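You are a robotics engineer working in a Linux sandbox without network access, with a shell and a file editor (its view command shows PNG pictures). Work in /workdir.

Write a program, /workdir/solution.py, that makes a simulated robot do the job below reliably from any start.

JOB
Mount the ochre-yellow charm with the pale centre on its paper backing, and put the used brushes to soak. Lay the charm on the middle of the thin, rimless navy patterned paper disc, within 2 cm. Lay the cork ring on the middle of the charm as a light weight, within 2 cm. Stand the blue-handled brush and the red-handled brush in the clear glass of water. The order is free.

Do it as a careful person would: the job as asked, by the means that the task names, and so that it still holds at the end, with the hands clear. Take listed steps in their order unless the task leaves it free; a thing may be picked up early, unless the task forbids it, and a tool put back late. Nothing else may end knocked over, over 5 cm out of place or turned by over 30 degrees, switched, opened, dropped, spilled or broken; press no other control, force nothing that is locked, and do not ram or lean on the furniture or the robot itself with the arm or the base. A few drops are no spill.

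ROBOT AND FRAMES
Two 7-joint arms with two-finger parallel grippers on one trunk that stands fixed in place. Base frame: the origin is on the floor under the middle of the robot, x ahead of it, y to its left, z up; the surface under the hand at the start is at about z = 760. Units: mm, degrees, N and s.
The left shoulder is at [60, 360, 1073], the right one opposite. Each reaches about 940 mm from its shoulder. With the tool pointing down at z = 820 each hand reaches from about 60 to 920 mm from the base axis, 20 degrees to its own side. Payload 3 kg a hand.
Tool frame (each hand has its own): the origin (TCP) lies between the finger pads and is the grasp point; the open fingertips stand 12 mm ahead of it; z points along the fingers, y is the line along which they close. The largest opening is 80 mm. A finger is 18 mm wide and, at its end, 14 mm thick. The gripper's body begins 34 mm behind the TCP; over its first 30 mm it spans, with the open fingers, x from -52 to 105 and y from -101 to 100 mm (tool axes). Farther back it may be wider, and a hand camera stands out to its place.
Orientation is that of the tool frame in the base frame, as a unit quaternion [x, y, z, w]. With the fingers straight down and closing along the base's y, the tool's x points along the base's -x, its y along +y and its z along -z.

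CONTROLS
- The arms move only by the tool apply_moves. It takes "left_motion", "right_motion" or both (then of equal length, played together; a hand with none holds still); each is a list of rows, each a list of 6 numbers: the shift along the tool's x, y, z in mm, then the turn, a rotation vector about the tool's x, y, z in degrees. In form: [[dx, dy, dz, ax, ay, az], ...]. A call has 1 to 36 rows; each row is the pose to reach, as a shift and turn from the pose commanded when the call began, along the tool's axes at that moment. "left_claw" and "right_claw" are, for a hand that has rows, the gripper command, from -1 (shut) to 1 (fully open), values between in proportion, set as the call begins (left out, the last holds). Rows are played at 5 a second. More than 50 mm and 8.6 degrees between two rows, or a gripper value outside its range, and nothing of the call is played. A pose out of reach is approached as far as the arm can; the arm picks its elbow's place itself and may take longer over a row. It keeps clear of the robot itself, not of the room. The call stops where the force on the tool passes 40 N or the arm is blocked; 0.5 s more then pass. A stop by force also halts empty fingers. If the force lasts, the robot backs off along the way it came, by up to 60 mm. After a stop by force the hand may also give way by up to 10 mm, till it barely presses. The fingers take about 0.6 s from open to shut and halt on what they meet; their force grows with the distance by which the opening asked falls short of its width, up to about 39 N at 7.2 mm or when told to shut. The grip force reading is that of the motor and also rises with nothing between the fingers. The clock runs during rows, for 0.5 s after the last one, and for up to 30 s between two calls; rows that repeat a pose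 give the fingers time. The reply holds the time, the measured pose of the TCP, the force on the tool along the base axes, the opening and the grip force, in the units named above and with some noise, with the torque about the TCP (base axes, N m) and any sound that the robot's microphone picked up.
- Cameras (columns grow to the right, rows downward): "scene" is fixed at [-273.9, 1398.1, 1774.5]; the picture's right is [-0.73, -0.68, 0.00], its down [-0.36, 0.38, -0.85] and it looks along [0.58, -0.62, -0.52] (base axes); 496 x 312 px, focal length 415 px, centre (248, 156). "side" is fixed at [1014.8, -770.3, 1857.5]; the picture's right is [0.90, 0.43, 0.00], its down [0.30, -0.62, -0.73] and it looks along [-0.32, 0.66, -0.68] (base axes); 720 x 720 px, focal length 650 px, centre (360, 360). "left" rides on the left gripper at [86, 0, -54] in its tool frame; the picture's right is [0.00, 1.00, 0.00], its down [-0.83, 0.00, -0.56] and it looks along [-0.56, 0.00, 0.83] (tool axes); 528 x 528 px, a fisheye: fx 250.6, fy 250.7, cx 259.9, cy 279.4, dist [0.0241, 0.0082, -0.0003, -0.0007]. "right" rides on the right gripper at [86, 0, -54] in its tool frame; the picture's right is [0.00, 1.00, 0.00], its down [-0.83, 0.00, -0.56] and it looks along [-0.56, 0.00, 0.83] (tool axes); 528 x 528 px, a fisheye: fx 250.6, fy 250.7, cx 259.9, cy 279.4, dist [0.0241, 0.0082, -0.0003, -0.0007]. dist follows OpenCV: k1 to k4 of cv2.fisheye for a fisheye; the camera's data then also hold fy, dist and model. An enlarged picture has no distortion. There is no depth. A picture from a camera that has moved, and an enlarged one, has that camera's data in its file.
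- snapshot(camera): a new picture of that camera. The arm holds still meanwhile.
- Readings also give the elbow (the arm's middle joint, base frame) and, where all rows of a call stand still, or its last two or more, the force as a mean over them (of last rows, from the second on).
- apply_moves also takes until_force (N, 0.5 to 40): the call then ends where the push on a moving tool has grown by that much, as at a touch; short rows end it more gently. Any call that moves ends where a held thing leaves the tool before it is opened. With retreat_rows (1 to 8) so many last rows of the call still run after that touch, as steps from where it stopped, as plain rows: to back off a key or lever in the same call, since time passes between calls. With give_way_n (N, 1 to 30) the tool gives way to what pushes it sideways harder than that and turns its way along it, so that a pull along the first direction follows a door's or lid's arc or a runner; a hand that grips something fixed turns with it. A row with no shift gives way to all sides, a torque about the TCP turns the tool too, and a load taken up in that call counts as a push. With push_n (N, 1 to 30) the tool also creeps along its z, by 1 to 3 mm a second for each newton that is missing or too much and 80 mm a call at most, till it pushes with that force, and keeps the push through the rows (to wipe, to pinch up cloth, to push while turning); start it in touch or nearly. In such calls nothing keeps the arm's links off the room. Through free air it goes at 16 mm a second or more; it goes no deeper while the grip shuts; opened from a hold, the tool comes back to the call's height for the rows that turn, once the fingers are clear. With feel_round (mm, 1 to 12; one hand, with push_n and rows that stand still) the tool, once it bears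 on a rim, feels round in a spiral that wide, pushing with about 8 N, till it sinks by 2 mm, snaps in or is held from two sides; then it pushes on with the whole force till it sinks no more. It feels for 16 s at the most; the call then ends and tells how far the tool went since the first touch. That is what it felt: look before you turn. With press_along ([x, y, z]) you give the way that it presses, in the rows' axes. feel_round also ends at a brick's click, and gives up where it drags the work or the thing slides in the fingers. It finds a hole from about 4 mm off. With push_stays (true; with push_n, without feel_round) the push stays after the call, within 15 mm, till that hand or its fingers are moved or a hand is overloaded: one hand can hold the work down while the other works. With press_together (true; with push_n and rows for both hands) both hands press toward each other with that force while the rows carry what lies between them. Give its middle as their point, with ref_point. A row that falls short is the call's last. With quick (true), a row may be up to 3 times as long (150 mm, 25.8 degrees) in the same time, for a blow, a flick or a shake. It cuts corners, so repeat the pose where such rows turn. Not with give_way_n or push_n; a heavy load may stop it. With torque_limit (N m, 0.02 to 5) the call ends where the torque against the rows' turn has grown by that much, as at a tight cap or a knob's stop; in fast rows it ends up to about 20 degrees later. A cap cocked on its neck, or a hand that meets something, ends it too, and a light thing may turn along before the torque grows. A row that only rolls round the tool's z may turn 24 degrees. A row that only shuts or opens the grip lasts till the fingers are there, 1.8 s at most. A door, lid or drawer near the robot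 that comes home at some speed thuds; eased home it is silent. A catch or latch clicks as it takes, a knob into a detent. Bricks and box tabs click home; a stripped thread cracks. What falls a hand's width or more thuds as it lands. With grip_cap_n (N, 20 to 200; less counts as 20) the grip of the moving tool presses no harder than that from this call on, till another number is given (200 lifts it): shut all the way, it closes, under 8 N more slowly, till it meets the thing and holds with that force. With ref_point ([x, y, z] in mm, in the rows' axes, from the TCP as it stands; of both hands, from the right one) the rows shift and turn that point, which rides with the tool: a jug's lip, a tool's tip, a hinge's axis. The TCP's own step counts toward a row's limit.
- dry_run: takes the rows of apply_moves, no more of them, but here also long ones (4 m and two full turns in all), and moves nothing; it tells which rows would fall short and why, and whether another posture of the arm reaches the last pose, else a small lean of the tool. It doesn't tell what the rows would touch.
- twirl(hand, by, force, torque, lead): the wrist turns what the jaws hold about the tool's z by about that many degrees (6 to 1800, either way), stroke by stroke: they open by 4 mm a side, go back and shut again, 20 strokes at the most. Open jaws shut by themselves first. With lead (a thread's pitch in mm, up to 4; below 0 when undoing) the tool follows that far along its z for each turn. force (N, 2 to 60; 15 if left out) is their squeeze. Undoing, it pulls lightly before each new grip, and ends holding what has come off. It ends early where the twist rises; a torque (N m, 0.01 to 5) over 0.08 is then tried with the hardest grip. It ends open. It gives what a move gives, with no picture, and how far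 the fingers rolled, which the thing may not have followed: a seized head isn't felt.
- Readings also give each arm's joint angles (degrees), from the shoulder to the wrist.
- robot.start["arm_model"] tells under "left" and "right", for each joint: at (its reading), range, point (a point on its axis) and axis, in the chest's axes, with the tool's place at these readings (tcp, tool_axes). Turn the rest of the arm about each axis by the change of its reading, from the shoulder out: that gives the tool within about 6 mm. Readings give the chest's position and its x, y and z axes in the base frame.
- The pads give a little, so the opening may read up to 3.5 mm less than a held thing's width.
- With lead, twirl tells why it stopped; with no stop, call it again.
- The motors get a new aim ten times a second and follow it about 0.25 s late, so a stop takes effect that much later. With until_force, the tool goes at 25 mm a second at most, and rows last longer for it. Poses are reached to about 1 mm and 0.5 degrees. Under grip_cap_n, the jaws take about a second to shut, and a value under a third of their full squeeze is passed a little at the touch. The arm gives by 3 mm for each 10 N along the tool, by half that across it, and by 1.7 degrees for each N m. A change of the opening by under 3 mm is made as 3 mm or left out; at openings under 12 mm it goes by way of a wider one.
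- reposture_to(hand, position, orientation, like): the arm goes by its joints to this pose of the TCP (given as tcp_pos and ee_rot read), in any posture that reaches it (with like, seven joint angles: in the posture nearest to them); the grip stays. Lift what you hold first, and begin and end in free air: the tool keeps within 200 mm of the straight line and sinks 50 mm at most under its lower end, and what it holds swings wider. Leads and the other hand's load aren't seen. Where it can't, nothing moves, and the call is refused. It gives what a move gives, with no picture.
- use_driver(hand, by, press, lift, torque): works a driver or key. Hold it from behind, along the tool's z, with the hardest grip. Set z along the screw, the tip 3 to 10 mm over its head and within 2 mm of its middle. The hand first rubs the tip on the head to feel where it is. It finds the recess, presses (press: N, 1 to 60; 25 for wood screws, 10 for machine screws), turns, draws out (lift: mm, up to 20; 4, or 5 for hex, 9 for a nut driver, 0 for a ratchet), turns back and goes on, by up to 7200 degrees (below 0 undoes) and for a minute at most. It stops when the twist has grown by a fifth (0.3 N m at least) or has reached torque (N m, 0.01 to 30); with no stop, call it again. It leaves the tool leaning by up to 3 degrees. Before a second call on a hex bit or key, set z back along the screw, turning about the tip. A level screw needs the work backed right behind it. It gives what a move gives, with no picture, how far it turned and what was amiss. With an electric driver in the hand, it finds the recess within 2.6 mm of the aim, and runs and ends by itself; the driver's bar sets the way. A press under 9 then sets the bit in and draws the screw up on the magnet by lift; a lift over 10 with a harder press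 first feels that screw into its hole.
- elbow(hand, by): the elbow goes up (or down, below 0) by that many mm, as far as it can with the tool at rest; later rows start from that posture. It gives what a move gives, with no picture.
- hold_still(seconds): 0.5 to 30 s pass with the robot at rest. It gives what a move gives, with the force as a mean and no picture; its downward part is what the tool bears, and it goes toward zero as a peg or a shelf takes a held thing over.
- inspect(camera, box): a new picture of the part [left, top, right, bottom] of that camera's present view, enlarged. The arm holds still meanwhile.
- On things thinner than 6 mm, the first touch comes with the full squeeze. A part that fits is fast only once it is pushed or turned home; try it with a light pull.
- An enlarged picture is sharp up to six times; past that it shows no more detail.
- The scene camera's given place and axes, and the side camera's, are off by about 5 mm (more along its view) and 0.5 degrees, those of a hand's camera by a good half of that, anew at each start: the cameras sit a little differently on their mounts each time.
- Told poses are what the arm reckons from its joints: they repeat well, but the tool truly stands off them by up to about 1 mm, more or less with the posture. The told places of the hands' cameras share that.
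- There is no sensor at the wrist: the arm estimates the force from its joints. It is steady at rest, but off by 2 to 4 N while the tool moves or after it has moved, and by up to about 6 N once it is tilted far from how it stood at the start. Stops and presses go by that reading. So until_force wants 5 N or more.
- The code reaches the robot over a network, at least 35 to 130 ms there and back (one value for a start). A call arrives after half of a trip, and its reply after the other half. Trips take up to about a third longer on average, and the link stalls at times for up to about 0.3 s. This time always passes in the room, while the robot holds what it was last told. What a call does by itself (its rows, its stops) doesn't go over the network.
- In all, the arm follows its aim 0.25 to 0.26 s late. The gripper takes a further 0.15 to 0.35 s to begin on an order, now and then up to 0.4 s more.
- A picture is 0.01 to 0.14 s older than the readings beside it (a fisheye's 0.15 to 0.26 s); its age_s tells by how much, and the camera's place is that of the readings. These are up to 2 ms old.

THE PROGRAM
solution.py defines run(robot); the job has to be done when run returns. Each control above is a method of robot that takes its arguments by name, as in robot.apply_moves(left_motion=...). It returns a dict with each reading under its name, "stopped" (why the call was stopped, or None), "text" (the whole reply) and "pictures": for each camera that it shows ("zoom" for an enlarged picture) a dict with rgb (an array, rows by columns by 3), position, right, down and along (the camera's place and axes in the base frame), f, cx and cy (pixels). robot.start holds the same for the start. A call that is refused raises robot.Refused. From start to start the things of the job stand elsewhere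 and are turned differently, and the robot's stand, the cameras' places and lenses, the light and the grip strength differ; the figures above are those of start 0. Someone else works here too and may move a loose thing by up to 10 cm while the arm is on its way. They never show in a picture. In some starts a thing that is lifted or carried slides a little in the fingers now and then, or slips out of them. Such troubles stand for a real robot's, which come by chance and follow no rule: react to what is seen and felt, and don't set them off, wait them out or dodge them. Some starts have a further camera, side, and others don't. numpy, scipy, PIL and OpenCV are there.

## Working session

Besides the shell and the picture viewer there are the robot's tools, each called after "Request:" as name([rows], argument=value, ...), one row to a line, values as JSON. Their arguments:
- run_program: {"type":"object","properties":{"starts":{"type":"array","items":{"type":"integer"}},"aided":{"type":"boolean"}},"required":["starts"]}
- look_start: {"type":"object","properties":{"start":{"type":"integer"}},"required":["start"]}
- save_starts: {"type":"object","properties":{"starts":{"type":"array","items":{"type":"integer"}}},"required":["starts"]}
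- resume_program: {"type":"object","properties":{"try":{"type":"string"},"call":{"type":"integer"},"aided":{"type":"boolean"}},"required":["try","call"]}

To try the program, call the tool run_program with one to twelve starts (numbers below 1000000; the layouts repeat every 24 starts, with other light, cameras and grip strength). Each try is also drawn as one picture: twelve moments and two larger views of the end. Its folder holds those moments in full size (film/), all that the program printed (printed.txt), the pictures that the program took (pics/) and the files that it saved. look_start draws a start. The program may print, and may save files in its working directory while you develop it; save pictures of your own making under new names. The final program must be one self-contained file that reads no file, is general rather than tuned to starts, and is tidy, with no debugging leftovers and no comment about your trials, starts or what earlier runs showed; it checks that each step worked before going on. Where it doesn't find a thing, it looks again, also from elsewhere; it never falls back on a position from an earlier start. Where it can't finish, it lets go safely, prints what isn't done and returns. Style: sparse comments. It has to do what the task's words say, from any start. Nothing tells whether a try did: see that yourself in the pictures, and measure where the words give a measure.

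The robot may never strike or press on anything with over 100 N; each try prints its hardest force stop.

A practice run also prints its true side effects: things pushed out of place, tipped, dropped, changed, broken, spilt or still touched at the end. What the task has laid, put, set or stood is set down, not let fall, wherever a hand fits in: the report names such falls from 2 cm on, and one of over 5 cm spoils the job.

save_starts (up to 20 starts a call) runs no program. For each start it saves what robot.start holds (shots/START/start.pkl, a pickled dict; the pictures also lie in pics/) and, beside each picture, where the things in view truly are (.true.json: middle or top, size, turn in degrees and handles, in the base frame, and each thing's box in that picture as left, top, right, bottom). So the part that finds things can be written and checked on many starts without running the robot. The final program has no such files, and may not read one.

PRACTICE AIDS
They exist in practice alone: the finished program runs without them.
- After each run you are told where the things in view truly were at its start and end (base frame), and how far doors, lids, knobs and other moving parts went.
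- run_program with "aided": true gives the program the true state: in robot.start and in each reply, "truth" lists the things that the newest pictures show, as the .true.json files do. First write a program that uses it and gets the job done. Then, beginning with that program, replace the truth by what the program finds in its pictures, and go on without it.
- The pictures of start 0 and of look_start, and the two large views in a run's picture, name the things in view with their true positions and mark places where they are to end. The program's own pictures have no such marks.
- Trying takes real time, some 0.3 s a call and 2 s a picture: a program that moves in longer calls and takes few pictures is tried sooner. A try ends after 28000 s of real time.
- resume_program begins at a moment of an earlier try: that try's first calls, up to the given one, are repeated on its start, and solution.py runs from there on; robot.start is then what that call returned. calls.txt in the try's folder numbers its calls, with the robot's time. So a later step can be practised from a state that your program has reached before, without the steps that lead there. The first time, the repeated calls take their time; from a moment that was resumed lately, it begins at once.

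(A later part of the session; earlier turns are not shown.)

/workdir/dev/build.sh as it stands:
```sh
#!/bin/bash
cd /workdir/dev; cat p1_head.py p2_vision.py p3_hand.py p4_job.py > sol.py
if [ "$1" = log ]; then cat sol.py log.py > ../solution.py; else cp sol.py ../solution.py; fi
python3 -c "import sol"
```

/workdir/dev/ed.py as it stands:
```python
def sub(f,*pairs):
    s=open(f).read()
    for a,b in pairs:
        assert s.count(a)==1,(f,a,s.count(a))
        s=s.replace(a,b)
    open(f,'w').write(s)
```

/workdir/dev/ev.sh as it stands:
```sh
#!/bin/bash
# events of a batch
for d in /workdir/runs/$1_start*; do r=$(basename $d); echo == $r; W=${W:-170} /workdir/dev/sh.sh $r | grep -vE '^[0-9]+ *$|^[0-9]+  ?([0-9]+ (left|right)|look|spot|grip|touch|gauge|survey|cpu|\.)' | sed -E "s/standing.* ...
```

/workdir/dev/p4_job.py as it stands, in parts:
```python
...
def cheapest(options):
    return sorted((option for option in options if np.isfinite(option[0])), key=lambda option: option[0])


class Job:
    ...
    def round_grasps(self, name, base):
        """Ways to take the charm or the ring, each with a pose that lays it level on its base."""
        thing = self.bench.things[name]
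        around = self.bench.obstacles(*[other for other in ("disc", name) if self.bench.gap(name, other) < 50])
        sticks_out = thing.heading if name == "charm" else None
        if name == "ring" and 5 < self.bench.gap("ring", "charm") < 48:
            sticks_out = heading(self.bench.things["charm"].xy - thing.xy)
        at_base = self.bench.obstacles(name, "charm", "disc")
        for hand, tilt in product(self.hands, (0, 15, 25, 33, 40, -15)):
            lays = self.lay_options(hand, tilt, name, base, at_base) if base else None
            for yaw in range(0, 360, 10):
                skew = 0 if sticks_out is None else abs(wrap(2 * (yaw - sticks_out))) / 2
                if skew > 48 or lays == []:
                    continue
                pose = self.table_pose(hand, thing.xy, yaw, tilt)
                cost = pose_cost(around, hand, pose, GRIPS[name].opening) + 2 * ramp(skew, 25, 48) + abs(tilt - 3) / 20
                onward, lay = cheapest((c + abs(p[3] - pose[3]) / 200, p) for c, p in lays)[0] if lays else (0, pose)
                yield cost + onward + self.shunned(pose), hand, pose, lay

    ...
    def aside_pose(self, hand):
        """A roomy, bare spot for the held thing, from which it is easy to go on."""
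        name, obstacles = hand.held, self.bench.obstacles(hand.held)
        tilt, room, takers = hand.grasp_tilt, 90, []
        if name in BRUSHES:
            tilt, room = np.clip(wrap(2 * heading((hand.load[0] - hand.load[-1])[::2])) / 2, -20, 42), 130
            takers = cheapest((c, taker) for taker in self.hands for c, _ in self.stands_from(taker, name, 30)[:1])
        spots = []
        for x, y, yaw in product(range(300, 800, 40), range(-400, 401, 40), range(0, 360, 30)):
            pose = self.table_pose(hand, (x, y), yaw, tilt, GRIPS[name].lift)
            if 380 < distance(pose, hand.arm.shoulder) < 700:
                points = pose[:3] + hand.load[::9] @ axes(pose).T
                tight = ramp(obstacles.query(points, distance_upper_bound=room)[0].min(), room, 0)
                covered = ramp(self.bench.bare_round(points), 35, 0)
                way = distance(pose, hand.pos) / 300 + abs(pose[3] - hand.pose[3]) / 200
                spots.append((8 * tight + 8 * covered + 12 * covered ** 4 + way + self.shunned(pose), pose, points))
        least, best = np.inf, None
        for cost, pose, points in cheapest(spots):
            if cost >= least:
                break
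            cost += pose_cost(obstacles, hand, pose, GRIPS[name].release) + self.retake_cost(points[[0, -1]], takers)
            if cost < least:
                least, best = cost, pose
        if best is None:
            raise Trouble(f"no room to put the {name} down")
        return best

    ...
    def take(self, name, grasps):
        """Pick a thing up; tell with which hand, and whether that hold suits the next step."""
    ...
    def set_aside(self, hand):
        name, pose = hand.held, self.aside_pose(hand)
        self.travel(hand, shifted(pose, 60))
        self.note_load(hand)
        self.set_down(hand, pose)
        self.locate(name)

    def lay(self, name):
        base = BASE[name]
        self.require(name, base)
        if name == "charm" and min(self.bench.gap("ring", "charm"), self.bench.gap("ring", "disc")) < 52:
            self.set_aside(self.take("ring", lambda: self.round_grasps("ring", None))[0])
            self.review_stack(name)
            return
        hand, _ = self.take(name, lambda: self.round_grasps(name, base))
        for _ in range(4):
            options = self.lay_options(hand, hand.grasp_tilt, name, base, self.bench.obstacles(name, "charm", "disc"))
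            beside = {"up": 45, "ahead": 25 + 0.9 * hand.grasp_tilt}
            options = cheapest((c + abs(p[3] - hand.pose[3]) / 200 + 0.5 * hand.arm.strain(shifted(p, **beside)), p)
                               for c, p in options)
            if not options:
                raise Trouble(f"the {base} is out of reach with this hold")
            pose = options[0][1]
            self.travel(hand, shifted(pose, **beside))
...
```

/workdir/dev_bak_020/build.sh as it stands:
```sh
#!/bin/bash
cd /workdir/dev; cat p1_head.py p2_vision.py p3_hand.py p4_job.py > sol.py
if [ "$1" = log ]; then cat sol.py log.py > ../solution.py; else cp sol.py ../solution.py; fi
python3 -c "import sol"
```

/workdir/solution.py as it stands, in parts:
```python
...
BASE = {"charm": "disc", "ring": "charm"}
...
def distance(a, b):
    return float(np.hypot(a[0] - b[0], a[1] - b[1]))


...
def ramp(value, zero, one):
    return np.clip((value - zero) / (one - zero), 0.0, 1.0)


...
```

```bash
cd /workdir/dev; python3 - <<'E'
from ed import sub
sub('p4_job.py',
('''"""Ways to take the charm or the ring, each with a pose that lays it level on its base."""''',
 '''"""Ways to take the charm or the ring, each with a pose that lays it level on its base, if there is one."""'''),
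('''at_base) if base else None''','''at_base) if base else []'''),
('''if skew > 48 or lays == []:''','''if skew > 48:'''),
('''                onward, lay = cheapest((c + abs(p[3] - pose[3]) / 200, p) for c, p in lays)[0] if lays else (0, pose)
''','''                onward, lay = cheapest((c + abs(p[3] - pose[3]) / 200, p) for c, p in lays)[0] if lays else (12, None)
'''),
('''        hand, _ = self.take(name, lambda: self.round_grasps(name, base))
''','''        hand, ready = self.take(name, lambda: self.round_grasps(name, base))
        if not ready:
            self.set_aside(hand)
            return
'''),
('''                way = distance(pose, hand.pos) / 300 + abs(pose[3] - hand.pose[3]) / 200
                spots''','''                way = distance(pose, hand.pos) / 300 + abs(pose[3] - hand.pose[3]) / 200
                if name in BASE:
                    way += 10 * max(ramp(distance(pose, either.arm.shoulder), 650, 900) for either in self.hands)
                spots'''))
E
./build.sh log; awk 'length>120{print FILENAME": "FNR": "length}' p*.py
cat >> ../solution.py <<'E'
_lo = Job.lay_options
Job.lay_options = lambda s, hand, tilt, name, *a: [] if hand.name == 'left' and name == 'ring' else _lo(s, hand, tilt, name, *a)
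E
```

```text
(no output)
```

Request:
run_program(starts=[50,57], aided=true)

```text
start 50: the program ran to its end; ended at 532 s after 240 calls; force stops 0; side effects: none; picture: runs/022_start50/film.png
truly, at the start (base frame, mm): ochre-inked charm middle [763.0, 179.0, 764.0], turned 150.0 degrees; navy backing disc middle [726.0, 87.0, 761.0], turned 6.0 degrees; cork ring middle [530.0, 472.0, 766.0], turned 2.0 degrees; flat glue brush middle [660.0, -163.0, 764.0], turned -108.0 degrees; water glass top [545.0, -122.0, 766.0], turned -97.0 degrees; charm stand middle [1006.0, 963.0, 849.0], turned 4.0 degrees; paint brush middle [392.0, 60.0, 764.0], turned 168.0 degrees; rinsing glass middle [545.0, -122.0, 803.0], turned -97.0 degrees; punch lever middle [723.0, 535.0, 870.0], turned to -18.0 degrees (shut -18.0, open 8.0); lid middle [775.0, -105.0, 830.0], turned -90.0 degrees; punch ram middle [730.0, 535.0, 834.0], slid to -17.6 (shut -18.0, open 8.0); felt-faced presser middle [730.0, -185.0, 792.0], turned -90.0 degrees; finished flower charm middle [743.0, 271.0, 764.0], turned -62.0 degrees; punch drawer middle [682.0, 535.0, 770.0], slid to 0.0 (shut 0.0, open 135.0); decoupage glue jar middle [775.0, -105.0, 796.0], turned -90.0 degrees; circle punch middle [710.0, 535.0, 810.0], turned -90.0 degrees
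truly, at the end (base frame, mm): ochre-inked charm middle [724.0, 79.0, 764.0], turned 150.0 degrees; navy backing disc middle [727.0, 87.0, 760.0], turned 6.0 degrees; cork ring middle [728.0, 86.0, 775.0], turned -37.0 degrees; flat glue brush middle [541.0, -98.0, 841.0], turned -79.0 degrees; water glass top [545.0, -122.0, 766.0], turned -97.0 degrees; charm stand middle [1006.0, 963.0, 849.0], turned 4.0 degrees; paint brush middle [557.0, -145.0, 843.0], turned 135.0 degrees; punch lever middle [723.0, 535.0, 870.0], turned to -18.0 degrees (shut -18.0, open 8.0); punch ram middle [730.0, 535.0, 834.0], slid to -17.6 (shut -18.0, open 8.0); purple patterned card middle [645.0, 645.0, 760.0], turned -87.0 degrees; heat tool switch middle [680.0, -405.0, 814.0], slid to 0.0 (shut 0.0, open 10.0); punch drawer middle [682.0, 535.0, 770.0], slid to 0.0 (shut 0.0, open 135.0); craft heat tool middle [680.0, -381.0, 786.0], turned -90.0 degrees; circle punch middle [710.0, 535.0, 810.0], turned -90.0 degrees
truly, parts that move: punch lever turns from -18 (shut) to 8 (open) degrees: -18 at the start, -18 to -18 on the way, -18 at the end; punch ram slides from -18 (shut) to 8 (open) mm: -17.6 at the start, -17.6 to -17.6 on the way, -17.6 at the end; punch drawer slides from 0 (shut) to 135 (open) mm: 0 at the start, 0 to 0 on the way, 0 at the end; heat tool switch slides from 0 (shut) to 10 (open) mm: 0 at the start, 0 to 0 on the way, 0 at the end; rounds drawer slides from 0 (shut) to 88 (open) mm: 0 at the start, 0 to 0 on the way, 0 at the end; buttons drawer slides from 0 (shut) to 88 (open) mm: 0 at the start, 0 to 0 on the way, 0 at the end; spare drawer slides from 0 (shut) to 88 (open) mm: 0 at the start, 0 to 0 on the way, 0 at the end
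All done.

start 57: the program ran to its end; ended at 518 s after 254 calls; force stops 0; side effects: none; picture: runs/022_start57/film.png
truly, at the start (base frame, mm): ochre-inked charm middle [870.0, 72.0, 764.0], turned 110.0 degrees; navy backing disc middle [775.0, -24.0, 761.0], turned -18.0 degrees; cork ring middle [574.0, 389.0, 766.0], turned 28.0 degrees; flat glue brush middle [752.0, -268.0, 764.0], turned 67.0 degrees; water glass top [651.0, -216.0, 766.0], turned -105.0 degrees; charm stand middle [1089.0, 779.0, 849.0], turned -90.0 degrees; paint brush middle [570.0, -121.0, 764.0], turned 167.0 degrees; rinsing glass middle [651.0, -216.0, 803.0], turned -105.0 degrees; felt-faced presser middle [830.0, -285.0, 792.0], turned -90.0 degrees; heat tool switch middle [780.0, -505.0, 814.0], slid to 0.0 (shut 0.0, open 10.0); craft heat tool middle [780.0, -480.0, 786.0], turned -90.0 degrees; lid middle [875.0, -205.0, 830.0], turned -90.0 degrees; decoupage glue jar middle [875.0, -205.0, 796.0], turned -90.0 degrees; rose pendant middle [869.0, -369.0, 761.0], turned -82.0 degrees; finished flower charm middle [843.0, 171.0, 764.0], turned -62.0 degrees; ink-stained scrap paper middle [803.0, 15.0, 760.0], its own corners [[730.0, 98.0, 760.0], [729.0, -68.0, 763.0], [875.0, -68.0, 760.0], [876.0, 98.0, 763.0]], 100% lying open
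truly, at the end (base frame, mm): ochre-inked charm middle [768.0, -31.0, 764.0], turned 131.0 degrees; navy backing disc middle [774.0, -24.0, 760.0], turned -18.0 degrees; cork ring middle [774.0, -27.0, 775.0], turned 76.0 degrees; flat glue brush middle [657.0, -191.0, 841.0], turned -99.0 degrees; water glass top [651.0, -216.0, 766.0], turned -104.0 degrees; charm stand middle [1089.0, 779.0, 849.0], turned -90.0 degrees; paint brush middle [649.0, -190.0, 842.0], turned -102.0 degrees
truly, parts that move: heat tool switch slides from 0 (shut) to 10 (open) mm: 0 at the start, 0 to 0 on the way, 0 at the end; punch lever turns from -18 (shut) to 8 (open) degrees: -18 at the start, -18 to -18 on the way, -18 at the end; punch ram slides from -18 (shut) to 8 (open) mm: -17.6 at the start, -17.6 to -17.6 on the way, -17.6 at the end; punch drawer slides from 0 (shut) to 135 (open) mm: 0 at the start, 0 to 0 on the way, 0 at the end
All done.
```

```bash
cd /workdir/dev; ./ev.sh 022 | cut -c1-160; ./build.sh; cmp sol.py ../solution.py && echo clean; grep -n -i -e pickle -e "open(" -e truth -e "print(" ../solution.py; wc -l ../solution.py
```

```text
== 022_start50
29 plan left [767.9 187.7 772.8 -100. 0.] [727.4 87.4 774.8 -100. 0.]
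57 plan left [530. 472.7 774.2 40. 15.] None
84 plan right [498.8 160.5 774.2 160. 15.] [728.9 86.4 784.7 160. 15.]
114 plan right [651.4 -189.9 774.6 -97.7 38.] None
140 plan right [500.9 -340.1 774.7 89.6 30.] [537.7 -92. 887. 105. -38.]
174 standing blue
176 plan left [421.8 54.5 774.6 -11.7 38.] [553.1 -151.2 887.8 -45. -30.]
212 standing both
222 All done.
== 022_start57
29 plan left [878.6 74.4 774.5 -180. 33.] [774.9 -25.5 776.5 -160. 33.]
57 plan left [574. 387.5 774. 0. 15.] None
83 plan right [499.8 39.7 774. 130. 15.] [773.6 -27.9 784.5 130. 15.]
91 plan right [504.2 -52.5 774. 100. 15.] [773.6 -27.9 784.5 130. 15.]
120 plan right [735.5 -307.7 774.3 -103. 20.] [658.3 -188. 885.6 75. -48.]
155 standing blue
156 plan right [564.7 -120.5 772.6 -12.6 0.] None
180 plan right [572.3 18.7 774.5 30.4 30.] [642.9 -186.8 886.8 75. -38.]
232 standing both
241 All done.
clean
1261:            print(f"{action.__name__}: {trouble}")
1294:    print("Not done: " + ", ".join(undone) if undone else "All done.")
1294 ../solution.py
```

Request:
run_program(starts=[1200,1201,1202,1203,1204,1205,1206,1207,1208,1209,1210,1211])

```text
start 1200: the program ran to its end; ended at 366 s after 184 calls; force stops 0; side effects: none; picture: runs/023_start1200/film.png
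truly, at the start (base frame, mm): ochre-inked charm middle [721.0, 152.0, 764.0], turned -21.0 degrees; navy backing disc middle [713.0, 236.0, 761.0], turned -52.0 degrees; cork ring middle [512.0, 173.0, 766.0], turned -122.0 degrees; flat glue brush middle [605.0, 109.0, 764.0], turned 97.0 degrees; water glass top [566.0, -188.0, 766.0], turned 89.0 degrees; charm stand middle [995.0, 960.0, 849.0], turned 75.0 degrees; paint brush middle [391.0, -143.0, 764.0], turned -124.0 degrees; rinsing glass middle [566.0, -188.0, 803.0], turned 89.0 degrees; heat tool switch middle [680.0, -355.0, 814.0], slid to 0.0 (shut 0.0, open 10.0); craft heat tool middle [680.0, -331.0, 786.0], turned -90.0 degrees; felt-faced presser middle [730.0, -135.0, 792.0], turned -90.0 degrees; rose pendant middle [769.0, -220.0, 761.0], turned -82.0 degrees; lid middle [775.0, -55.0, 830.0], turned -90.0 degrees; bluebell pendant middle [782.0, -275.0, 761.0], turned -82.0 degrees; decoupage glue jar middle [775.0, -55.0, 796.0], turned -90.0 degrees; resin brush middle [845.0, -300.0, 764.0], turned 86.0 degrees
truly, at the end (base frame, mm): ochre-inked charm middle [719.0, 245.0, 764.0], turned -21.0 degrees; navy backing disc middle [713.0, 237.0, 761.0], turned -50.0 degrees; cork ring middle [718.0, 236.0, 775.0], turned -120.0 degrees; flat glue brush middle [554.0, -210.0, 841.0], turned 58.0 degrees; water glass top [566.0, -188.0, 766.0], turned 89.0 degrees; charm stand middle [995.0, 960.0, 849.0], turned 75.0 degrees; paint brush middle [574.0, -162.0, 844.0], turned -83.0 degrees; punch lever middle [723.0, 585.0, 870.0], turned to -18.0 degrees (shut -18.0, open 8.0); punch ram middle [730.0, 585.0, 834.0], slid to -17.6 (shut -18.0, open 8.0); punch drawer middle [682.0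, 585.0, 770.0], slid to 0.0 (shut 0.0, open 135.0); purple patterned card middle [645.0, 695.0, 760.0], turned -87.0 degrees; heat tool switch middle [680.0, -355.0, 814.0], slid to 0.0 (shut 0.0, open 10.0); circle punch middle [710.0, 585.0, 810.0], turned -90.0 degrees
truly, parts that move: heat tool switch slides from 0 (shut) to 10 (open) mm: 0 at the start, 0 to 0 on the way, 0 at the end; punch lever turns from -18 (shut) to 8 (open) degrees: -18 at the start, -18 to -18 on the way, -18 at the end; punch ram slides from -18 (shut) to 8 (open) mm: -17.6 at the start, -17.6 to -17.6 on the way, -17.6 at the end; punch drawer slides from 0 (shut) to 135 (open) mm: 0 at the start, 0 to 0 on the way, 0 at the end; buttons drawer slides from 0 (shut) to 88 (open) mm: 0 at the start, 0 to 0 on the way, 0 at the end; spare drawer slides from 0 (shut) to 88 (open) mm: 0 at the start, 0 to 0 on the way, 0 at the end; curing lamp button slides from 0 (shut) to 3 (open) mm: -0 at the start, -0 to -0 on the way, -0 at the end; keys drawer slides from 0 (shut) to 88 (open) mm: 0 at the start, 0 to 0 on the way, 0 at the end
All done.

start 1201: the program ran to its end; ended at 467 s after 217 calls; force stops 0; side effects: none; picture: runs/023_start1201/film.png
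truly, at the start (base frame, mm): ochre-inked charm middle [821.0, 101.0, 765.0], turned 142.0 degrees; navy backing disc middle [803.0, 48.0, 761.0], turned 84.0 degrees; cork ring middle [520.0, 329.0, 766.0], turned 19.0 degrees; flat glue brush middle [700.0, -23.0, 764.0], turned -89.0 degrees; water glass top [500.0, -217.0, 766.0], turned -76.0 degrees; charm stand middle [1164.0, 929.0, 849.0], turned 97.0 degrees; paint brush middle [440.0, 74.0, 764.0], turned 97.0 degrees; rinsing glass middle [500.0, -217.0, 803.0], turned -76.0 degrees; finished flower charm middle [843.0, 271.0, 764.0], turned -62.0 degrees; punch lever middle [823.0, 535.0, 870.0], turned to -18.0 degrees (shut -18.0, open 8.0); ink-stained scrap paper middle [803.0, 115.0, 760.0], its own corners [[730.0, 198.0, 760.0], [729.0, 32.0, 763.0], [875.0, 32.0, 760.0], [876.0, 198.0, 763.0]], 100% lying open; felt-faced presser middle [830.0, -185.0, 792.0], turned -90.0 degrees; punch ram middle [830.0, 535.0, 834.0], slid to -17.6 (shut -18.0, open 8.0); punch drawer middle [782.0, 535.0, 770.0], slid to 0.0 (shut 0.0, open 135.0); lid middle [875.0, -105.0, 830.0], turned -90.0 degrees; heat tool switch middle [780.0, -405.0, 814.0], slid to 0.0 (shut 0.0, open 10.0)
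truly, at the end (base frame, mm): ochre-inked charm middle [796.0, 42.0, 764.0], turned 122.0 degrees; navy backing disc middle [803.0, 48.0, 761.0], turned 84.0 degrees; cork ring middle [804.0, 44.0, 775.0], turned -131.0 degrees; flat glue brush middle [483.0, -198.0, 841.0], turned -44.0 degrees; water glass top [500.0, -217.0, 766.0], turned -76.0 degrees; charm stand middle [1164.0, 929.0, 849.0], turned 97.0 degrees; paint brush middle [523.0, -228.0, 842.0], turned 170.0 degrees
truly, parts that move: punch lever turns from -18 (shut) to 8 (open) degrees: -18 at the start, -18 to -18 on the way, -18 at the end; punch ram slides from -18 (shut) to 8 (open) mm: -17.6 at the start, -17.6 to -17.6 on the way, -17.6 at the end; punch drawer slides from 0 (shut) to 135 (open) mm: 0 at the start, 0 to 0 on the way, 0 at the end; heat tool switch slides from 0 (shut) to 10 (open) mm: 0 at the start, 0 to 0 on the way, 0 at the end; curing lamp button slides from 0 (shut) to 3 (open) mm: -0 at the start, -0 to -0 on the way, -0 at the end
soak: the red brush slipped out of the fingers
All done.

start 1202: the program ran to its end; ended at 480 s after 226 calls; force stops 0; side effects: none; picture: runs/023_start1202/film.png
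truly, at the start (base frame, mm): ochre-inked charm middle [763.0, 179.0, 764.0], turned 150.0 degrees; navy backing disc middle [726.0, 87.0, 761.0], turned 6.0 degrees; cork ring middle [530.0, 472.0, 766.0], turned 2.0 degrees; flat glue brush middle [660.0, -163.0, 764.0], turned -108.0 degrees; water glass top [545.0, -122.0, 766.0], turned -97.0 degrees; charm stand middle [1006.0, 963.0, 849.0], turned 4.0 degrees; paint brush middle [392.0, 60.0, 764.0], turned 168.0 degrees; rinsing glass middle [545.0, -122.0, 803.0], turned -97.0 degrees; lid middle [775.0, -105.0, 830.0], turned -90.0 degrees; felt-faced presser middle [730.0, -185.0, 792.0], turned -90.0 degrees; decoupage glue jar middle [775.0, -105.0, 796.0], turned -90.0 degrees; rose pendant middle [769.0, -270.0, 761.0], turned -82.0 degrees; heat tool switch middle [680.0, -405.0, 814.0], slid to 0.0 (shut 0.0, open 10.0); craft heat tool middle [680.0, -381.0, 786.0], turned -90.0 degrees; bluebell pendant middle [782.0, -325.0, 761.0], turned -82.0 degrees; ink-stained scrap paper middle [703.0, 115.0, 760.0], its own corners [[630.0, 198.0, 760.0], [629.0, 32.0, 763.0], [775.0, 32.0, 760.0], [776.0, 198.0, 761.0]], 100% lying open
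truly, at the end (base frame, mm): ochre-inked charm middle [722.0, 78.0, 764.0], turned 151.0 degrees; navy backing disc middle [725.0, 87.0, 760.0], turned 6.0 degrees; cork ring middle [728.0, 85.0, 775.0], turned 2.0 degrees; flat glue brush middle [537.0, -98.0, 841.0], turned -76.0 degrees; water glass top [545.0, -122.0, 766.0], turned -97.0 degrees; charm stand middle [1006.0, 963.0, 849.0], turned 4.0 degrees; paint brush middle [544.0, -148.0, 842.0], turned 74.0 degrees; punch lever middle [723.0, 535.0, 870.0], turned to -18.0 degrees (shut -18.0, open 8.0); punch ram middle [730.0, 535.0, 834.0], slid to -17.6 (shut -18.0, open 8.0); purple patterned card middle [645.0, 645.0, 760.0], turned -87.0 degrees; heat tool switch middle [680.0, -405.0, 814.0], slid to 0.0 (shut 0.0, open 10.0); punch drawer middle [682.0, 535.0, 770.0], slid to 0.0 (shut 0.0, open 135.0); craft heat tool middle [680.0, -381.0, 786.0], turned -90.0 degrees; circle punch middle [710.0, 535.0, 810.0], turned -90.0 degrees
truly, parts that move: heat tool switch slides from 0 (shut) to 10 (open) mm: 0 at the start, 0 to 0 on the way, 0 at the end; punch lever turns from -18 (shut) to 8 (open) degrees: -18 at the start, -18 to -18 on the way, -18 at the end; punch ram slides from -18 (shut) to 8 (open) mm: -17.6 at the start, -17.6 to -17.6 on the way, -17.6 at the end; punch drawer slides from 0 (shut) to 135 (open) mm: 0 at the start, 0 to 0 on the way, 0 at the end; rounds drawer slides from 0 (shut) to 88 (open) mm: 0 at the start, 0 to 0 on the way, 0 at the end; buttons drawer slides from 0 (shut) to 88 (open) mm: 0 at the start, 0 to 0 on the way, 0 at the end; spare drawer slides from 0 (shut) to 88 (open) mm: 0 at the start, 0 to 0 on the way, 0 at the end; curing lamp button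 slides from 0 (shut) to 3 (open) mm: -0 at the start, -0 to -0 on the way, -0 at the end
All done.

start 1203: the program ran to its end; ended at 575 s after 271 calls; force stops 0; side effects: none; picture: runs/023_start1203/film.png
truly, at the start (base frame, mm): ochre-inked charm middle [823.0, 66.0, 764.0], turned 27.0 degrees; navy backing disc middle [761.0, 4.0, 761.0], turned -89.0 degrees; cork ring middle [533.0, 256.0, 766.0], turned -114.0 degrees; flat glue brush middle [672.0, -293.0, 764.0], turned 37.0 degrees; water glass top [598.0, -132.0, 766.0], turned 73.0 degrees; charm stand middle [1027.0, 824.0, 849.0], turned -175.0 degrees; paint brush middle [583.0, -27.0, 764.0], turned 8.0 degrees; rinsing glass middle [598.0, -132.0, 803.0], turned 73.0 degrees; felt-faced presser middle [780.0, -285.0, 792.0], turned -90.0 degrees; lid middle [825.0, -205.0, 830.0], turned -90.0 degrees; finished flower charm middle [793.0, 171.0, 764.0], turned -62.0 degrees; heat tool switch middle [730.0, -505.0, 814.0], slid to 0.0 (shut 0.0, open 10.0); craft heat tool middle [730.0, -481.0, 786.0], turned -90.0 degrees; decoupage glue jar middle [825.0, -205.0, 796.0], turned -90.0 degrees; punch lever middle [773.0, 435.0, 870.0], turned to -18.0 degrees (shut -18.0, open 8.0); ink-stained scrap paper middle [753.0, 15.0, 760.0], its own corners [[680.0, 98.0, 760.0], [679.0, -68.0, 763.0], [825.0, -69.0, 760.0], [826.0, 97.0, 763.0]], 100% lying open
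truly, at the end (base frame, mm): ochre-inked charm middle [760.0, 12.0, 764.0], turned 8.0 degrees; navy backing disc middle [762.0, 3.0, 761.0], turned -89.0 degrees; cork ring middle [762.0, 3.0, 775.0], turned 166.0 degrees; flat glue brush middle [596.0, -107.0, 841.0], turned -89.0 degrees; water glass top [598.0, -132.0, 766.0], turned 73.0 degrees; charm stand middle [1027.0, 824.0, 849.0], turned -175.0 degrees; paint brush middle [589.0, -157.0, 844.0], turned 51.0 degrees; heat tool switch middle [730.0, -505.0, 814.0], slid to 0.0 (shut 0.0, open 10.0); purple patterned card middle [695.0, 545.0, 760.0], turned -87.0 degrees; punch lever middle [773.0, 435.0, 870.0], turned to -18.0 degrees (shut -18.0, open 8.0); craft heat tool middle [730.0, -481.0, 786.0], turned -90.0 degrees
truly, parts that move: heat tool switch slides from 0 (shut) to 10 (open) mm: 0 at the start, 0 to 0 on the way, 0 at the end; punch lever turns from -18 (shut) to 8 (open) degrees: -18 at the start, -18 to -18 on the way, -18 at the end; punch ram slides from -18 (shut) to 8 (open) mm: -17.6 at the start, -17.6 to -17.6 on the way, -17.6 at the end; punch drawer slides from 0 (shut) to 135 (open) mm: 0 at the start, 0 to 0 on the way, 0 at the end; keys drawer slides from 0 (shut) to 88 (open) mm: 0 at the start, 0 to 0 on the way, 0 at the end; buttons drawer slides from 0 (shut) to 88 (open) mm: 0 at the start, 0 to 0 on the way, 0 at the end
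soak: the blue brush slipped out of the fingers
soak: the fingers did not close on the blue brush
All done.

start 1204: the program ran to its end; ended at 483 s after 218 calls; force stops 0; side effects: none; picture: runs/023_start1204/film.png
truly, at the start (base frame, mm): ochre-inked charm middle [601.0, 79.0, 764.0], turned 142.0 degrees; navy backing disc middle [653.0, 112.0, 761.0], turned -47.0 degrees; cork ring middle [324.0, 345.0, 766.0], turned 164.0 degrees; flat glue brush middle [546.0, -140.0, 764.0], turned 92.0 degrees; water glass top [372.0, -321.0, 766.0], turned 96.0 degrees; charm stand middle [975.0, 873.0, 849.0], turned 107.0 degrees; paint brush middle [403.0, -70.0, 764.0], turned 30.0 degrees; lid middle [675.0, -155.0, 830.0], turned -90.0 degrees; punch lever middle [623.0, 485.0, 870.0], turned to -18.0 degrees (shut -18.0, open 8.0); felt-faced presser middle [630.0, -235.0, 792.0], turned -90.0 degrees; decoupage glue jar middle [675.0, -155.0, 796.0], turned -90.0 degrees; twine knot middle [683.0, 268.0, 763.0], turned -90.0 degrees; finished flower charm middle [643.0, 221.0, 764.0], turned -62.0 degrees; punch ram middle [630.0, 485.0, 834.0], slid to -17.6 (shut -18.0, open 8.0); circle punch middle [610.0, 485.0, 810.0], turned -90.0 degrees; large glass dome middle [775.0, 325.0, 764.0], turned -90.0 degrees
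truly, at the end (base frame, mm): ochre-inked charm middle [649.0, 104.0, 764.0], turned 142.0 degrees; navy backing disc middle [653.0, 112.0, 761.0], turned -47.0 degrees; cork ring middle [654.0, 111.0, 775.0], turned 163.0 degrees; flat glue brush middle [396.0, -326.0, 841.0], turned 164.0 degrees; water glass top [372.0, -321.0, 766.0], turned 96.0 degrees; charm stand middle [975.0, 873.0, 849.0], turned 107.0 degrees; paint brush middle [394.0, -335.0, 843.0], turned 166.0 degrees; punch lever middle [623.0, 485.0, 870.0], turned to -18.0 degrees (shut -18.0, open 8.0); heat tool switch middle [580.0, -455.0, 814.0], slid to 0.0 (shut 0.0, open 10.0); punch ram middle [630.0, 485.0, 834.0], slid to -17.6 (shut -18.0, open 8.0); purple patterned card middle [545.0, 595.0, 760.0], turned -87.0 degrees; craft heat tool middle [580.0, -430.0, 786.0], turned -90.0 degrees; punch drawer middle [582.0, 485.0, 770.0], slid to 0.0 (shut 0.0, open 135.0); rinsing glass middle [372.0, -321.0, 803.0], turned 96.0 degrees; plywood round middle [560.0, 690.0, 761.0], turned -50.0 degrees; circle punch middle [610.0, 485.0, 810.0], turned -90.0 degrees
truly, parts that move: punch lever turns from -18 (shut) to 8 (open) degrees: -18 at the start, -18 to -18 on the way, -18 at the end; punch ram slides from -18 (shut) to 8 (open) mm: -17.6 at the start, -17.6 to -17.6 on the way, -17.6 at the end; punch drawer slides from 0 (shut) to 135 (open) mm: 0 at the start, 0 to 0 on the way, 0 at the end; heat tool switch slides from 0 (shut) to 10 (open) mm: 0 at the start, 0 to 0 on the way, 0 at the end; domes drawer slides from 0 (shut) to 88 (open) mm: 0 at the start, 0 to 0 on the way, 0 at the end; rounds drawer slides from 0 (shut) to 88 (open) mm: 0 at the start, 0 to 0 on the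 way, 0 at the end; thread drawer slides from 0 (shut) to 88 (open) mm: 0 at the start, 0 to 0 on the way, 0 at the end; keys drawer slides from 0 (shut) to 88 (open) mm: 0 at the start, 0 to 0 on the way, 0 at the end
All done.

start 1205: the program ran to its end; ended at 519 s after 257 calls; force stops 0; side effects: none; picture: runs/023_start1205/film.png
truly, at the start (base frame, mm): ochre-inked charm middle [756.0, 121.0, 764.0], turned 50.0 degrees; navy backing disc middle [683.0, 40.0, 761.0], turned 78.0 degrees; cork ring middle [550.0, 253.0, 766.0], turned -166.0 degrees; flat glue brush middle [680.0, -96.0, 764.0], turned -43.0 degrees; water glass top [499.0, -348.0, 766.0], turned 65.0 degrees; charm stand middle [1065.0, 821.0, 849.0], turned 174.0 degrees; paint brush middle [413.0, -150.0, 764.0], turned 56.0 degrees; rinsing glass middle [499.0, -348.0, 803.0], turned 65.0 degrees; finished flower charm middle [793.0, 221.0, 764.0], turned -62.0 degrees; punch lever middle [773.0, 485.0, 870.0], turned to -18.0 degrees (shut -18.0, open 8.0); ink-stained scrap paper middle [753.0, 65.0, 760.0], its own corners [[680.0, 148.0, 760.0], [679.0, -18.0, 763.0], [825.0, -19.0, 760.0], [826.0, 147.0, 763.0]], 100% lying open; punch ram middle [780.0, 485.0, 834.0], slid to -17.6 (shut -18.0, open 8.0); punch drawer middle [732.0, 485.0, 770.0], slid to 0.0 (shut 0.0, open 135.0); circle punch middle [760.0, 485.0, 810.0], turned -90.0 degrees; felt-faced presser middle [780.0, -235.0, 792.0], turned -90.0 degrees; large glass dome middle [925.0, 325.0, 764.0], turned -90.0 degrees
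truly, at the end (base frame, mm): ochre-inked charm middle [675.0, 44.0, 764.0], turned 63.0 degrees; navy backing disc middle [683.0, 39.0, 760.0], turned 78.0 degrees; cork ring middle [683.0, 41.0, 775.0], turned -166.0 degrees; flat glue brush middle [487.0, -326.0, 841.0], turned -59.0 degrees; water glass top [499.0, -348.0, 766.0], turned 65.0 degrees; charm stand middle [1065.0, 821.0, 849.0], turned 174.0 degrees; paint brush middle [478.0, -330.0, 845.0], turned -61.0 degrees; rinsing glass middle [499.0, -348.0, 803.0], turned 65.0 degrees; punch lever middle [773.0, 485.0, 870.0], turned to -18.0 degrees (shut -18.0, open 8.0); purple patterned card middle [695.0, 595.0, 760.0], turned -87.0 degrees; heat tool switch middle [730.0, -455.0, 814.0], slid to 0.0 (shut 0.0, open 10.0)
truly, parts that move: punch lever turns from -18 (shut) to 8 (open) degrees: -18 at the start, -18 to -18 on the way, -18 at the end; punch ram slides from -18 (shut) to 8 (open) mm: -17.6 at the start, -17.6 to -17.6 on the way, -17.6 at the end; punch drawer slides from 0 (shut) to 135 (open) mm: 0 at the start, 0 to 0 on the way, 0 at the end; heat tool switch slides from 0 (shut) to 10 (open) mm: 0 at the start, 0 to 0 on the way, 0 at the end; curing lamp button slides from 0 (shut) to 3 (open) mm: -0 at the start, -0 to -0 on the way, -0 at the end; buttons drawer slides from 0 (shut) to 88 (open) mm: 0 at the start, 0 to 0 on the way, 0 at the end
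lay: the charm slipped out of the fingers
soak: the red brush slipped out of the fingers
All done.

start 1206: the program ran to its end; ended at 501 s after 236 calls; force stops 0; side effects: none; picture: runs/023_start1206/film.png
truly, at the start (base frame, mm): ochre-inked charm middle [780.0, 51.0, 764.0], turned -100.0 degrees; navy backing disc middle [771.0, -18.0, 761.0], turned 98.0 degrees; cork ring middle [490.0, 273.0, 766.0], turned 55.0 degrees; flat glue brush middle [653.0, -151.0, 764.0], turned -12.0 degrees; water glass top [567.0, -419.0, 766.0], turned 113.0 degrees; charm stand middle [1036.0, 830.0, 849.0], turned -148.0 degrees; paint brush middle [465.0, -6.0, 764.0], turned 69.0 degrees; rinsing glass middle [567.0, -419.0, 803.0], turned 113.0 degrees; felt-faced presser middle [780.0, -285.0, 792.0], turned -90.0 degrees; heat tool switch middle [730.0, -505.0, 814.0], slid to 0.0 (shut 0.0, open 10.0); punch lever middle [773.0, 435.0, 870.0], turned to -18.0 degrees (shut -18.0, open 8.0); finished flower charm middle [793.0, 171.0, 764.0], turned -62.0 degrees; craft heat tool middle [730.0, -481.0, 786.0], turned -90.0 degrees; lid middle [825.0, -205.0, 830.0], turned -90.0 degrees; punch drawer middle [732.0, 435.0, 770.0], slid to 0.0 (shut 0.0, open 135.0); punch ram middle [780.0, 435.0, 834.0], slid to -17.6 (shut -18.0, open 8.0)
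truly, at the end (base frame, mm): ochre-inked charm middle [782.0, -21.0, 764.0], turned -100.0 degrees; navy backing disc middle [771.0, -18.0, 760.0], turned 98.0 degrees; cork ring middle [774.0, -20.0, 775.0], turned -75.0 degrees; flat glue brush middle [547.0, -402.0, 843.0], turned -49.0 degrees; water glass top [567.0, -419.0, 766.0], turned 113.0 degrees; charm stand middle [1036.0, 830.0, 849.0], turned -148.0 degrees; paint brush middle [571.0, -393.0, 843.0], turned -81.0 degrees; rinsing glass middle [567.0, -419.0, 803.0], turned 113.0 degrees; purple patterned card middle [695.0, 545.0, 760.0], turned -87.0 degrees; punch lever middle [773.0, 435.0, 870.0], turned to -18.0 degrees (shut -18.0, open 8.0); craft heat tool middle [730.0, -481.0, 786.0], turned -90.0 degrees
truly, parts that move: heat tool switch slides from 0 (shut) to 10 (open) mm: 0 at the start, 0 to 0 on the way, 0 at the end; punch lever turns from -18 (shut) to 8 (open) degrees: -18 at the start, -18 to -18 on the way, -18 at the end; punch drawer slides from 0 (shut) to 135 (open) mm: 0 at the start, 0 to 0 on the way, 0 at the end; punch ram slides from -18 (shut) to 8 (open) mm: -17.6 at the start, -17.6 to -17.6 on the way, -17.6 at the end; keys drawer slides from 0 (shut) to 88 (open) mm: 0 at the start, 0 to 0 on the way, 0 at the end; buttons drawer slides from 0 (shut) to 88 (open) mm: 0 at the start, 0 to 0 on the way, 0 at the end
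soak: the red brush slipped out of the fingers
All done.

start 1207: the program ran to its end; ended at 463 s after 222 calls; force stops 0; side effects: none; picture: runs/023_start1207/film.png
truly, at the start (base frame, mm): ochre-inked charm middle [865.0, 193.0, 764.0], turned 101.0 degrees; navy backing disc middle [821.0, 102.0, 761.0], turned -14.0 degrees; cork ring middle [467.0, 432.0, 766.0], turned -164.0 degrees; flat glue brush middle [726.0, -87.0, 764.0], turned -1.0 degrees; water glass top [675.0, 64.0, 766.0], turned 33.0 degrees; charm stand middle [1148.0, 975.0, 849.0], turned 40.0 degrees; paint brush middle [444.0, -39.0, 764.0], turned -85.0 degrees; rinsing glass middle [675.0, 64.0, 803.0], turned 33.0 degrees; felt-faced presser middle [830.0, -135.0, 792.0], turned -90.0 degrees; lid middle [875.0, -55.0, 830.0], turned -90.0 degrees; heat tool switch middle [780.0, -355.0, 814.0], slid to 0.0 (shut 0.0, open 10.0); ink-stained scrap paper middle [803.0, 165.0, 760.0], its own corners [[730.0, 248.0, 760.0], [729.0, 82.0, 763.0], [875.0, 81.0, 760.0], [876.0, 247.0, 763.0]], 100% lying open; decoupage glue jar middle [875.0, -55.0, 796.0], turned -90.0 degrees; craft heat tool middle [780.0, -331.0, 786.0], turned -90.0 degrees; finished flower charm middle [843.0, 321.0, 764.0], turned -62.0 degrees; rose pendant middle [869.0, -220.0, 761.0], turned -82.0 degrees
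truly, at the end (base frame, mm): ochre-inked charm middle [813.0, 101.0, 764.0], turned 101.0 degrees; navy backing disc middle [821.0, 102.0, 760.0], turned -14.0 degrees; cork ring middle [820.0, 103.0, 775.0], turned 35.0 degrees; flat glue brush middle [654.0, 51.0, 841.0], turned 29.0 degrees; water glass top [675.0, 64.0, 766.0], turned 33.0 degrees; charm stand middle [1148.0, 975.0, 849.0], turned 40.0 degrees; paint brush middle [649.0, 59.0, 843.0], turned 30.0 degrees
truly, parts that move: heat tool switch slides from 0 (shut) to 10 (open) mm: 0 at the start, 0 to 0 on the way, 0 at the end; punch lever turns from -18 (shut) to 8 (open) degrees: -18 at the start, -18 to -18 on the way, -18 at the end; punch ram slides from -18 (shut) to 8 (open) mm: -17.6 at the start, -17.6 to -17.6 on the way, -17.6 at the end; punch drawer slides from 0 (shut) to 135 (open) mm: 0 at the start, 0 to 0 on the way, 0 at the end
All done.

start 1208: the program ran to its end; ended at 501 s after 238 calls; force stops 0; side effects: none; picture: runs/023_start1208/film.png
truly, at the start (base frame, mm): ochre-inked charm middle [789.0, 202.0, 764.0], turned -25.0 degrees; navy backing disc middle [826.0, 148.0, 761.0], turned 115.0 degrees; cork ring middle [640.0, 154.0, 766.0], turned 65.0 degrees; flat glue brush middle [711.0, -105.0, 764.0], turned 92.0 degrees; water glass top [559.0, -347.0, 766.0], turned -64.0 degrees; charm stand middle [1149.0, 982.0, 849.0], turned -110.0 degrees; paint brush middle [590.0, 247.0, 764.0], turned -15.0 degrees; rinsing glass middle [559.0, -347.0, 803.0], turned -64.0 degrees; felt-faced presser middle [830.0, -135.0, 792.0], turned -90.0 degrees; heat tool switch middle [780.0, -355.0, 814.0], slid to 0.0 (shut 0.0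, open 10.0); craft heat tool middle [780.0, -331.0, 786.0], turned -90.0 degrees; lid middle [875.0, -55.0, 830.0], turned -90.0 degrees; rose pendant middle [869.0, -220.0, 761.0], turned -82.0 degrees; decoupage glue jar middle [875.0, -55.0, 796.0], turned -90.0 degrees; bluebell pendant middle [882.0, -275.0, 761.0], turned -82.0 degrees
truly, at the end (base frame, mm): ochre-inked charm middle [835.0, 150.0, 764.0], turned -75.0 degrees; navy backing disc middle [827.0, 148.0, 761.0], turned 115.0 degrees; cork ring middle [827.0, 148.0, 775.0], turned 45.0 degrees; flat glue brush middle [548.0, -324.0, 842.0], turned -75.0 degrees; water glass top [559.0, -347.0, 766.0], turned -64.0 degrees; charm stand middle [1149.0, 982.0, 849.0], turned -110.0 degrees; paint brush middle [556.0, -321.0, 843.0], turned -73.0 degrees; rinsing glass middle [559.0, -347.0, 803.0], turned -64.0 degrees
truly, parts that move: heat tool switch slides from 0 (shut) to 10 (open) mm: 0 at the start, 0 to 0 on the way, 0 at the end; punch lever turns from -18 (shut) to 8 (open) degrees: -18 at the start, -18 to -18 on the way, -18 at the end; punch ram slides from -18 (shut) to 8 (open) mm: -17.6 at the start, -17.6 to -17.6 on the way, -17.6 at the end; punch drawer slides from 0 (shut) to 135 (open) mm: 0 at the start, 0 to 0 on the way, 0 at the end; curing lamp button slides from 0 (shut) to 3 (open) mm: -0 at the start, -0 to -0 on the way, -0 at the end
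soak: the red brush slipped out of the fingers
soak: the red brush slipped out of the fingers
All done.

start 1209: the program ran to its end; ended at 442 s after 206 calls; force stops 0; side effects: none; picture: runs/023_start1209/film.png
truly, at the start (base frame, mm): ochre-inked charm middle [870.0, 72.0, 764.0], turned 110.0 degrees; navy backing disc middle [775.0, -24.0, 761.0], turned -18.0 degrees; cork ring middle [574.0, 389.0, 766.0], turned 28.0 degrees; flat glue brush middle [752.0, -268.0, 764.0], turned 67.0 degrees; water glass top [651.0, -216.0, 766.0], turned -105.0 degrees; charm stand middle [1089.0, 779.0, 849.0], turned -91.0 degrees; paint brush middle [570.0, -121.0, 764.0], turned 167.0 degrees; rinsing glass middle [651.0, -216.0, 803.0], turned -105.0 degrees; felt-faced presser middle [830.0, -285.0, 792.0], turned -90.0 degrees; heat tool switch middle [780.0, -505.0, 814.0], slid to 0.0 (shut 0.0, open 10.0); craft heat tool middle [780.0, -481.0, 786.0], turned -90.0 degrees; lid middle [875.0, -205.0, 830.0], turned -90.0 degrees
truly, at the end (base frame, mm): ochre-inked charm middle [769.0, -29.0, 765.0], turned 130.0 degrees; navy backing disc middle [774.0, -24.0, 760.0], turned -18.0 degrees; cork ring middle [778.0, -25.0, 775.0], turned 88.0 degrees; flat glue brush middle [660.0, -193.0, 841.0], turned -107.0 degrees; water glass top [651.0, -216.0, 766.0], turned -105.0 degrees; charm stand middle [1089.0, 779.0, 849.0], turned -91.0 degrees; paint brush middle [649.0, -190.0, 843.0], turned -105.0 degrees
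truly, parts that move: heat tool switch slides from 0 (shut) to 10 (open) mm: 0 at the start, 0 to 0 on the way, 0 at the end; punch lever turns from -18 (shut) to 8 (open) degrees: -18 at the start, -18 to -18 on the way, -18 at the end; punch ram slides from -18 (shut) to 8 (open) mm: -17.6 at the start, -17.6 to -17.6 on the way, -17.6 at the end; punch drawer slides from 0 (shut) to 135 (open) mm: 0 at the start, 0 to 0 on the way, 0 at the end
All done.

start 1210: the program ran to its end; ended at 384 s after 189 calls; force stops 0; side effects: none; picture: runs/023_start1210/film.png
truly, at the start (base frame, mm): ochre-inked charm middle [751.0, 2.0, 764.0], turned 24.0 degrees; navy backing disc middle [781.0, 75.0, 761.0], turned 22.0 degrees; cork ring middle [613.0, 262.0, 766.0], turned 70.0 degrees; flat glue brush middle [653.0, -80.0, 764.0], turned -179.0 degrees; water glass top [544.0, -421.0, 766.0], turned -78.0 degrees; charm stand middle [1095.0, 851.0, 849.0], turned -90.0 degrees; paint brush middle [484.0, -71.0, 764.0], turned 75.0 degrees; rinsing glass middle [544.0, -421.0, 803.0], turned -78.0 degrees; finished flower charm middle [793.0, 221.0, 764.0], turned -62.0 degrees; ink-stained scrap paper middle [753.0, 65.0, 760.0], its own corners [[680.0, 148.0, 760.0], [679.0, -18.0, 763.0], [825.0, -18.0, 760.0], [826.0, 148.0, 763.0]], 100% lying open; punch lever middle [773.0, 485.0, 870.0], turned to -18.0 degrees (shut -18.0, open 8.0); twine knot middle [833.0, 268.0, 763.0], turned -90.0 degrees; heat tool switch middle [730.0, -455.0, 814.0], slid to 0.0 (shut 0.0, open 10.0); felt-faced presser middle [780.0, -235.0, 792.0], turned -90.0 degrees; punch ram middle [780.0, 485.0, 834.0], slid to -17.6 (shut -18.0, open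 8.0); craft heat tool middle [730.0, -430.0, 786.0], turned -90.0 degrees
truly, at the end (base frame, mm): ochre-inked charm middle [783.0, 83.0, 764.0], turned -6.0 degrees; navy backing disc middle [781.0, 76.0, 760.0], turned 22.0 degrees; cork ring middle [784.0, 75.0, 775.0], turned 35.0 degrees; flat glue brush middle [539.0, -396.0, 841.0], turned -86.0 degrees; water glass top [544.0, -421.0, 766.0], turned -78.0 degrees; charm stand middle [1095.0, 851.0, 849.0], turned -90.0 degrees; paint brush middle [551.0, -396.0, 843.0], turned -87.0 degrees; rinsing glass middle [544.0, -421.0, 803.0], turned -78.0 degrees; punch lever middle [773.0, 485.0, 870.0], turned to -18.0 degrees (shut -18.0, open 8.0); heat tool switch middle [730.0, -455.0, 814.0], slid to 0.0 (shut 0.0, open 10.0); purple patterned card middle [695.0, 595.0, 760.0], turned -87.0 degrees
truly, parts that move: punch lever turns from -18 (shut) to 8 (open) degrees: -18 at the start, -18 to -18 on the way, -18 at the end; heat tool switch slides from 0 (shut) to 10 (open) mm: 0 at the start, 0 to 0 on the way, 0 at the end; punch ram slides from -18 (shut) to 8 (open) mm: -17.6 at the start, -17.6 to -17.6 on the way, -17.6 at the end; punch drawer slides from 0 (shut) to 135 (open) mm: 0 at the start, 0 to 0 on the way, 0 at the end; curing lamp button slides from 0 (shut) to 3 (open) mm: -0 at the start, -0 to -0 on the way, -0 at the end; buttons drawer slides from 0 (shut) to 88 (open) mm: 0 at the start, 0 to 0 on the way, 0 at the end
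All done.

start 1211: the program ran to its end; ended at 383 s after 184 calls; force stops 0; side effects: none; picture: runs/023_start1211/film.png
truly, at the start (base frame, mm): ochre-inked charm middle [678.0, -16.0, 765.0], turned -139.0 degrees; navy backing disc middle [617.0, -16.0, 761.0], turned 171.0 degrees; cork ring middle [476.0, 383.0, 766.0], turned -79.0 degrees; flat glue brush middle [523.0, -273.0, 764.0], turned 2.0 degrees; water glass top [436.0, -109.0, 766.0], turned 76.0 degrees; charm stand middle [1008.0, 823.0, 849.0], turned 112.0 degrees; paint brush middle [308.0, -206.0, 764.0], turned 87.0 degrees; lid middle [725.0, -205.0, 830.0], turned -90.0 degrees; felt-faced presser middle [680.0, -285.0, 792.0], turned -90.0 degrees; decoupage glue jar middle [725.0, -205.0, 796.0], turned -90.0 degrees; punch lever middle [673.0, 435.0, 870.0], turned to -18.0 degrees (shut -18.0, open 8.0); rose pendant middle [719.0, -370.0, 761.0], turned -82.0 degrees; punch ram middle [680.0, 435.0, 834.0], slid to -17.6 (shut -18.0, open 8.0); finished flower charm middle [693.0, 171.0, 764.0], turned -62.0 degrees; rinsing glass middle [436.0, -109.0, 803.0], turned 76.0 degrees; heat tool switch middle [630.0, -505.0, 814.0], slid to 0.0 (shut 0.0, open 10.0)
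truly, at the end (base frame, mm): ochre-inked charm middle [622.0, -23.0, 764.0], turned -139.0 degrees; navy backing disc middle [617.0, -16.0, 760.0], turned 171.0 degrees; cork ring middle [616.0, -17.0, 775.0], turned -78.0 degrees; flat glue brush middle [411.0, -110.0, 841.0], turned 2.0 degrees; water glass top [436.0, -109.0, 766.0], turned 76.0 degrees; charm stand middle [1008.0, 823.0, 849.0], turned 112.0 degrees; paint brush middle [411.0, -102.0, 843.0], turned 5.0 degrees; heat tool switch middle [630.0, -505.0, 814.0], slid to 0.0 (shut 0.0, open 10.0); punch lever middle [673.0, 435.0, 870.0], turned to -18.0 degrees (shut -18.0, open 8.0); purple patterned card middle [595.0, 545.0, 760.0], turned -87.0 degrees; craft heat tool middle [630.0, -481.0, 786.0], turned -90.0 degrees; plywood round middle [610.0, 640.0, 761.0], turned -50.0 degrees; punch ram middle [680.0, 435.0, 834.0], slid to -17.6 (shut -18.0, open 8.0); punch drawer middle [632.0, 435.0, 770.0], slid to 0.0 (shut 0.0, open 135.0); kraft price tag middle [552.0, 760.0, 760.0], turned -90.0 degrees; plywood round middle [670.0, 645.0, 761.0], turned -90.0 degrees
truly, parts that move: punch lever turns from -18 (shut) to 8 (open) degrees: -18 at the start, -18 to -18 on the way, -18 at the end; punch ram slides from -18 (shut) to 8 (open) mm: -17.6 at the start, -17.6 to -17.6 on the way, -17.6 at the end; heat tool switch slides from 0 (shut) to 10 (open) mm: 0 at the start, 0 to 0 on the way, 0 at the end; punch drawer slides from 0 (shut) to 135 (open) mm: 0 at the start, 0 to 0 on the way, 0 at the end; domes drawer slides from 0 (shut) to 88 (open) mm: 0 at the start, 0 to 0 on the way, 0 at the end; keys drawer slides from 0 (shut) to 88 (open) mm: 0 at the start, 0 to 0 on the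 way, 0 at the end; buttons drawer slides from 0 (shut) to 88 (open) mm: 0 at the start, 0 to 0 on the way, 0 at the end; backs drawer slides from 0 (shut) to 88 (open) mm: 0 at the start, 0 to 0 on the way, 0 at the end
All done.
```

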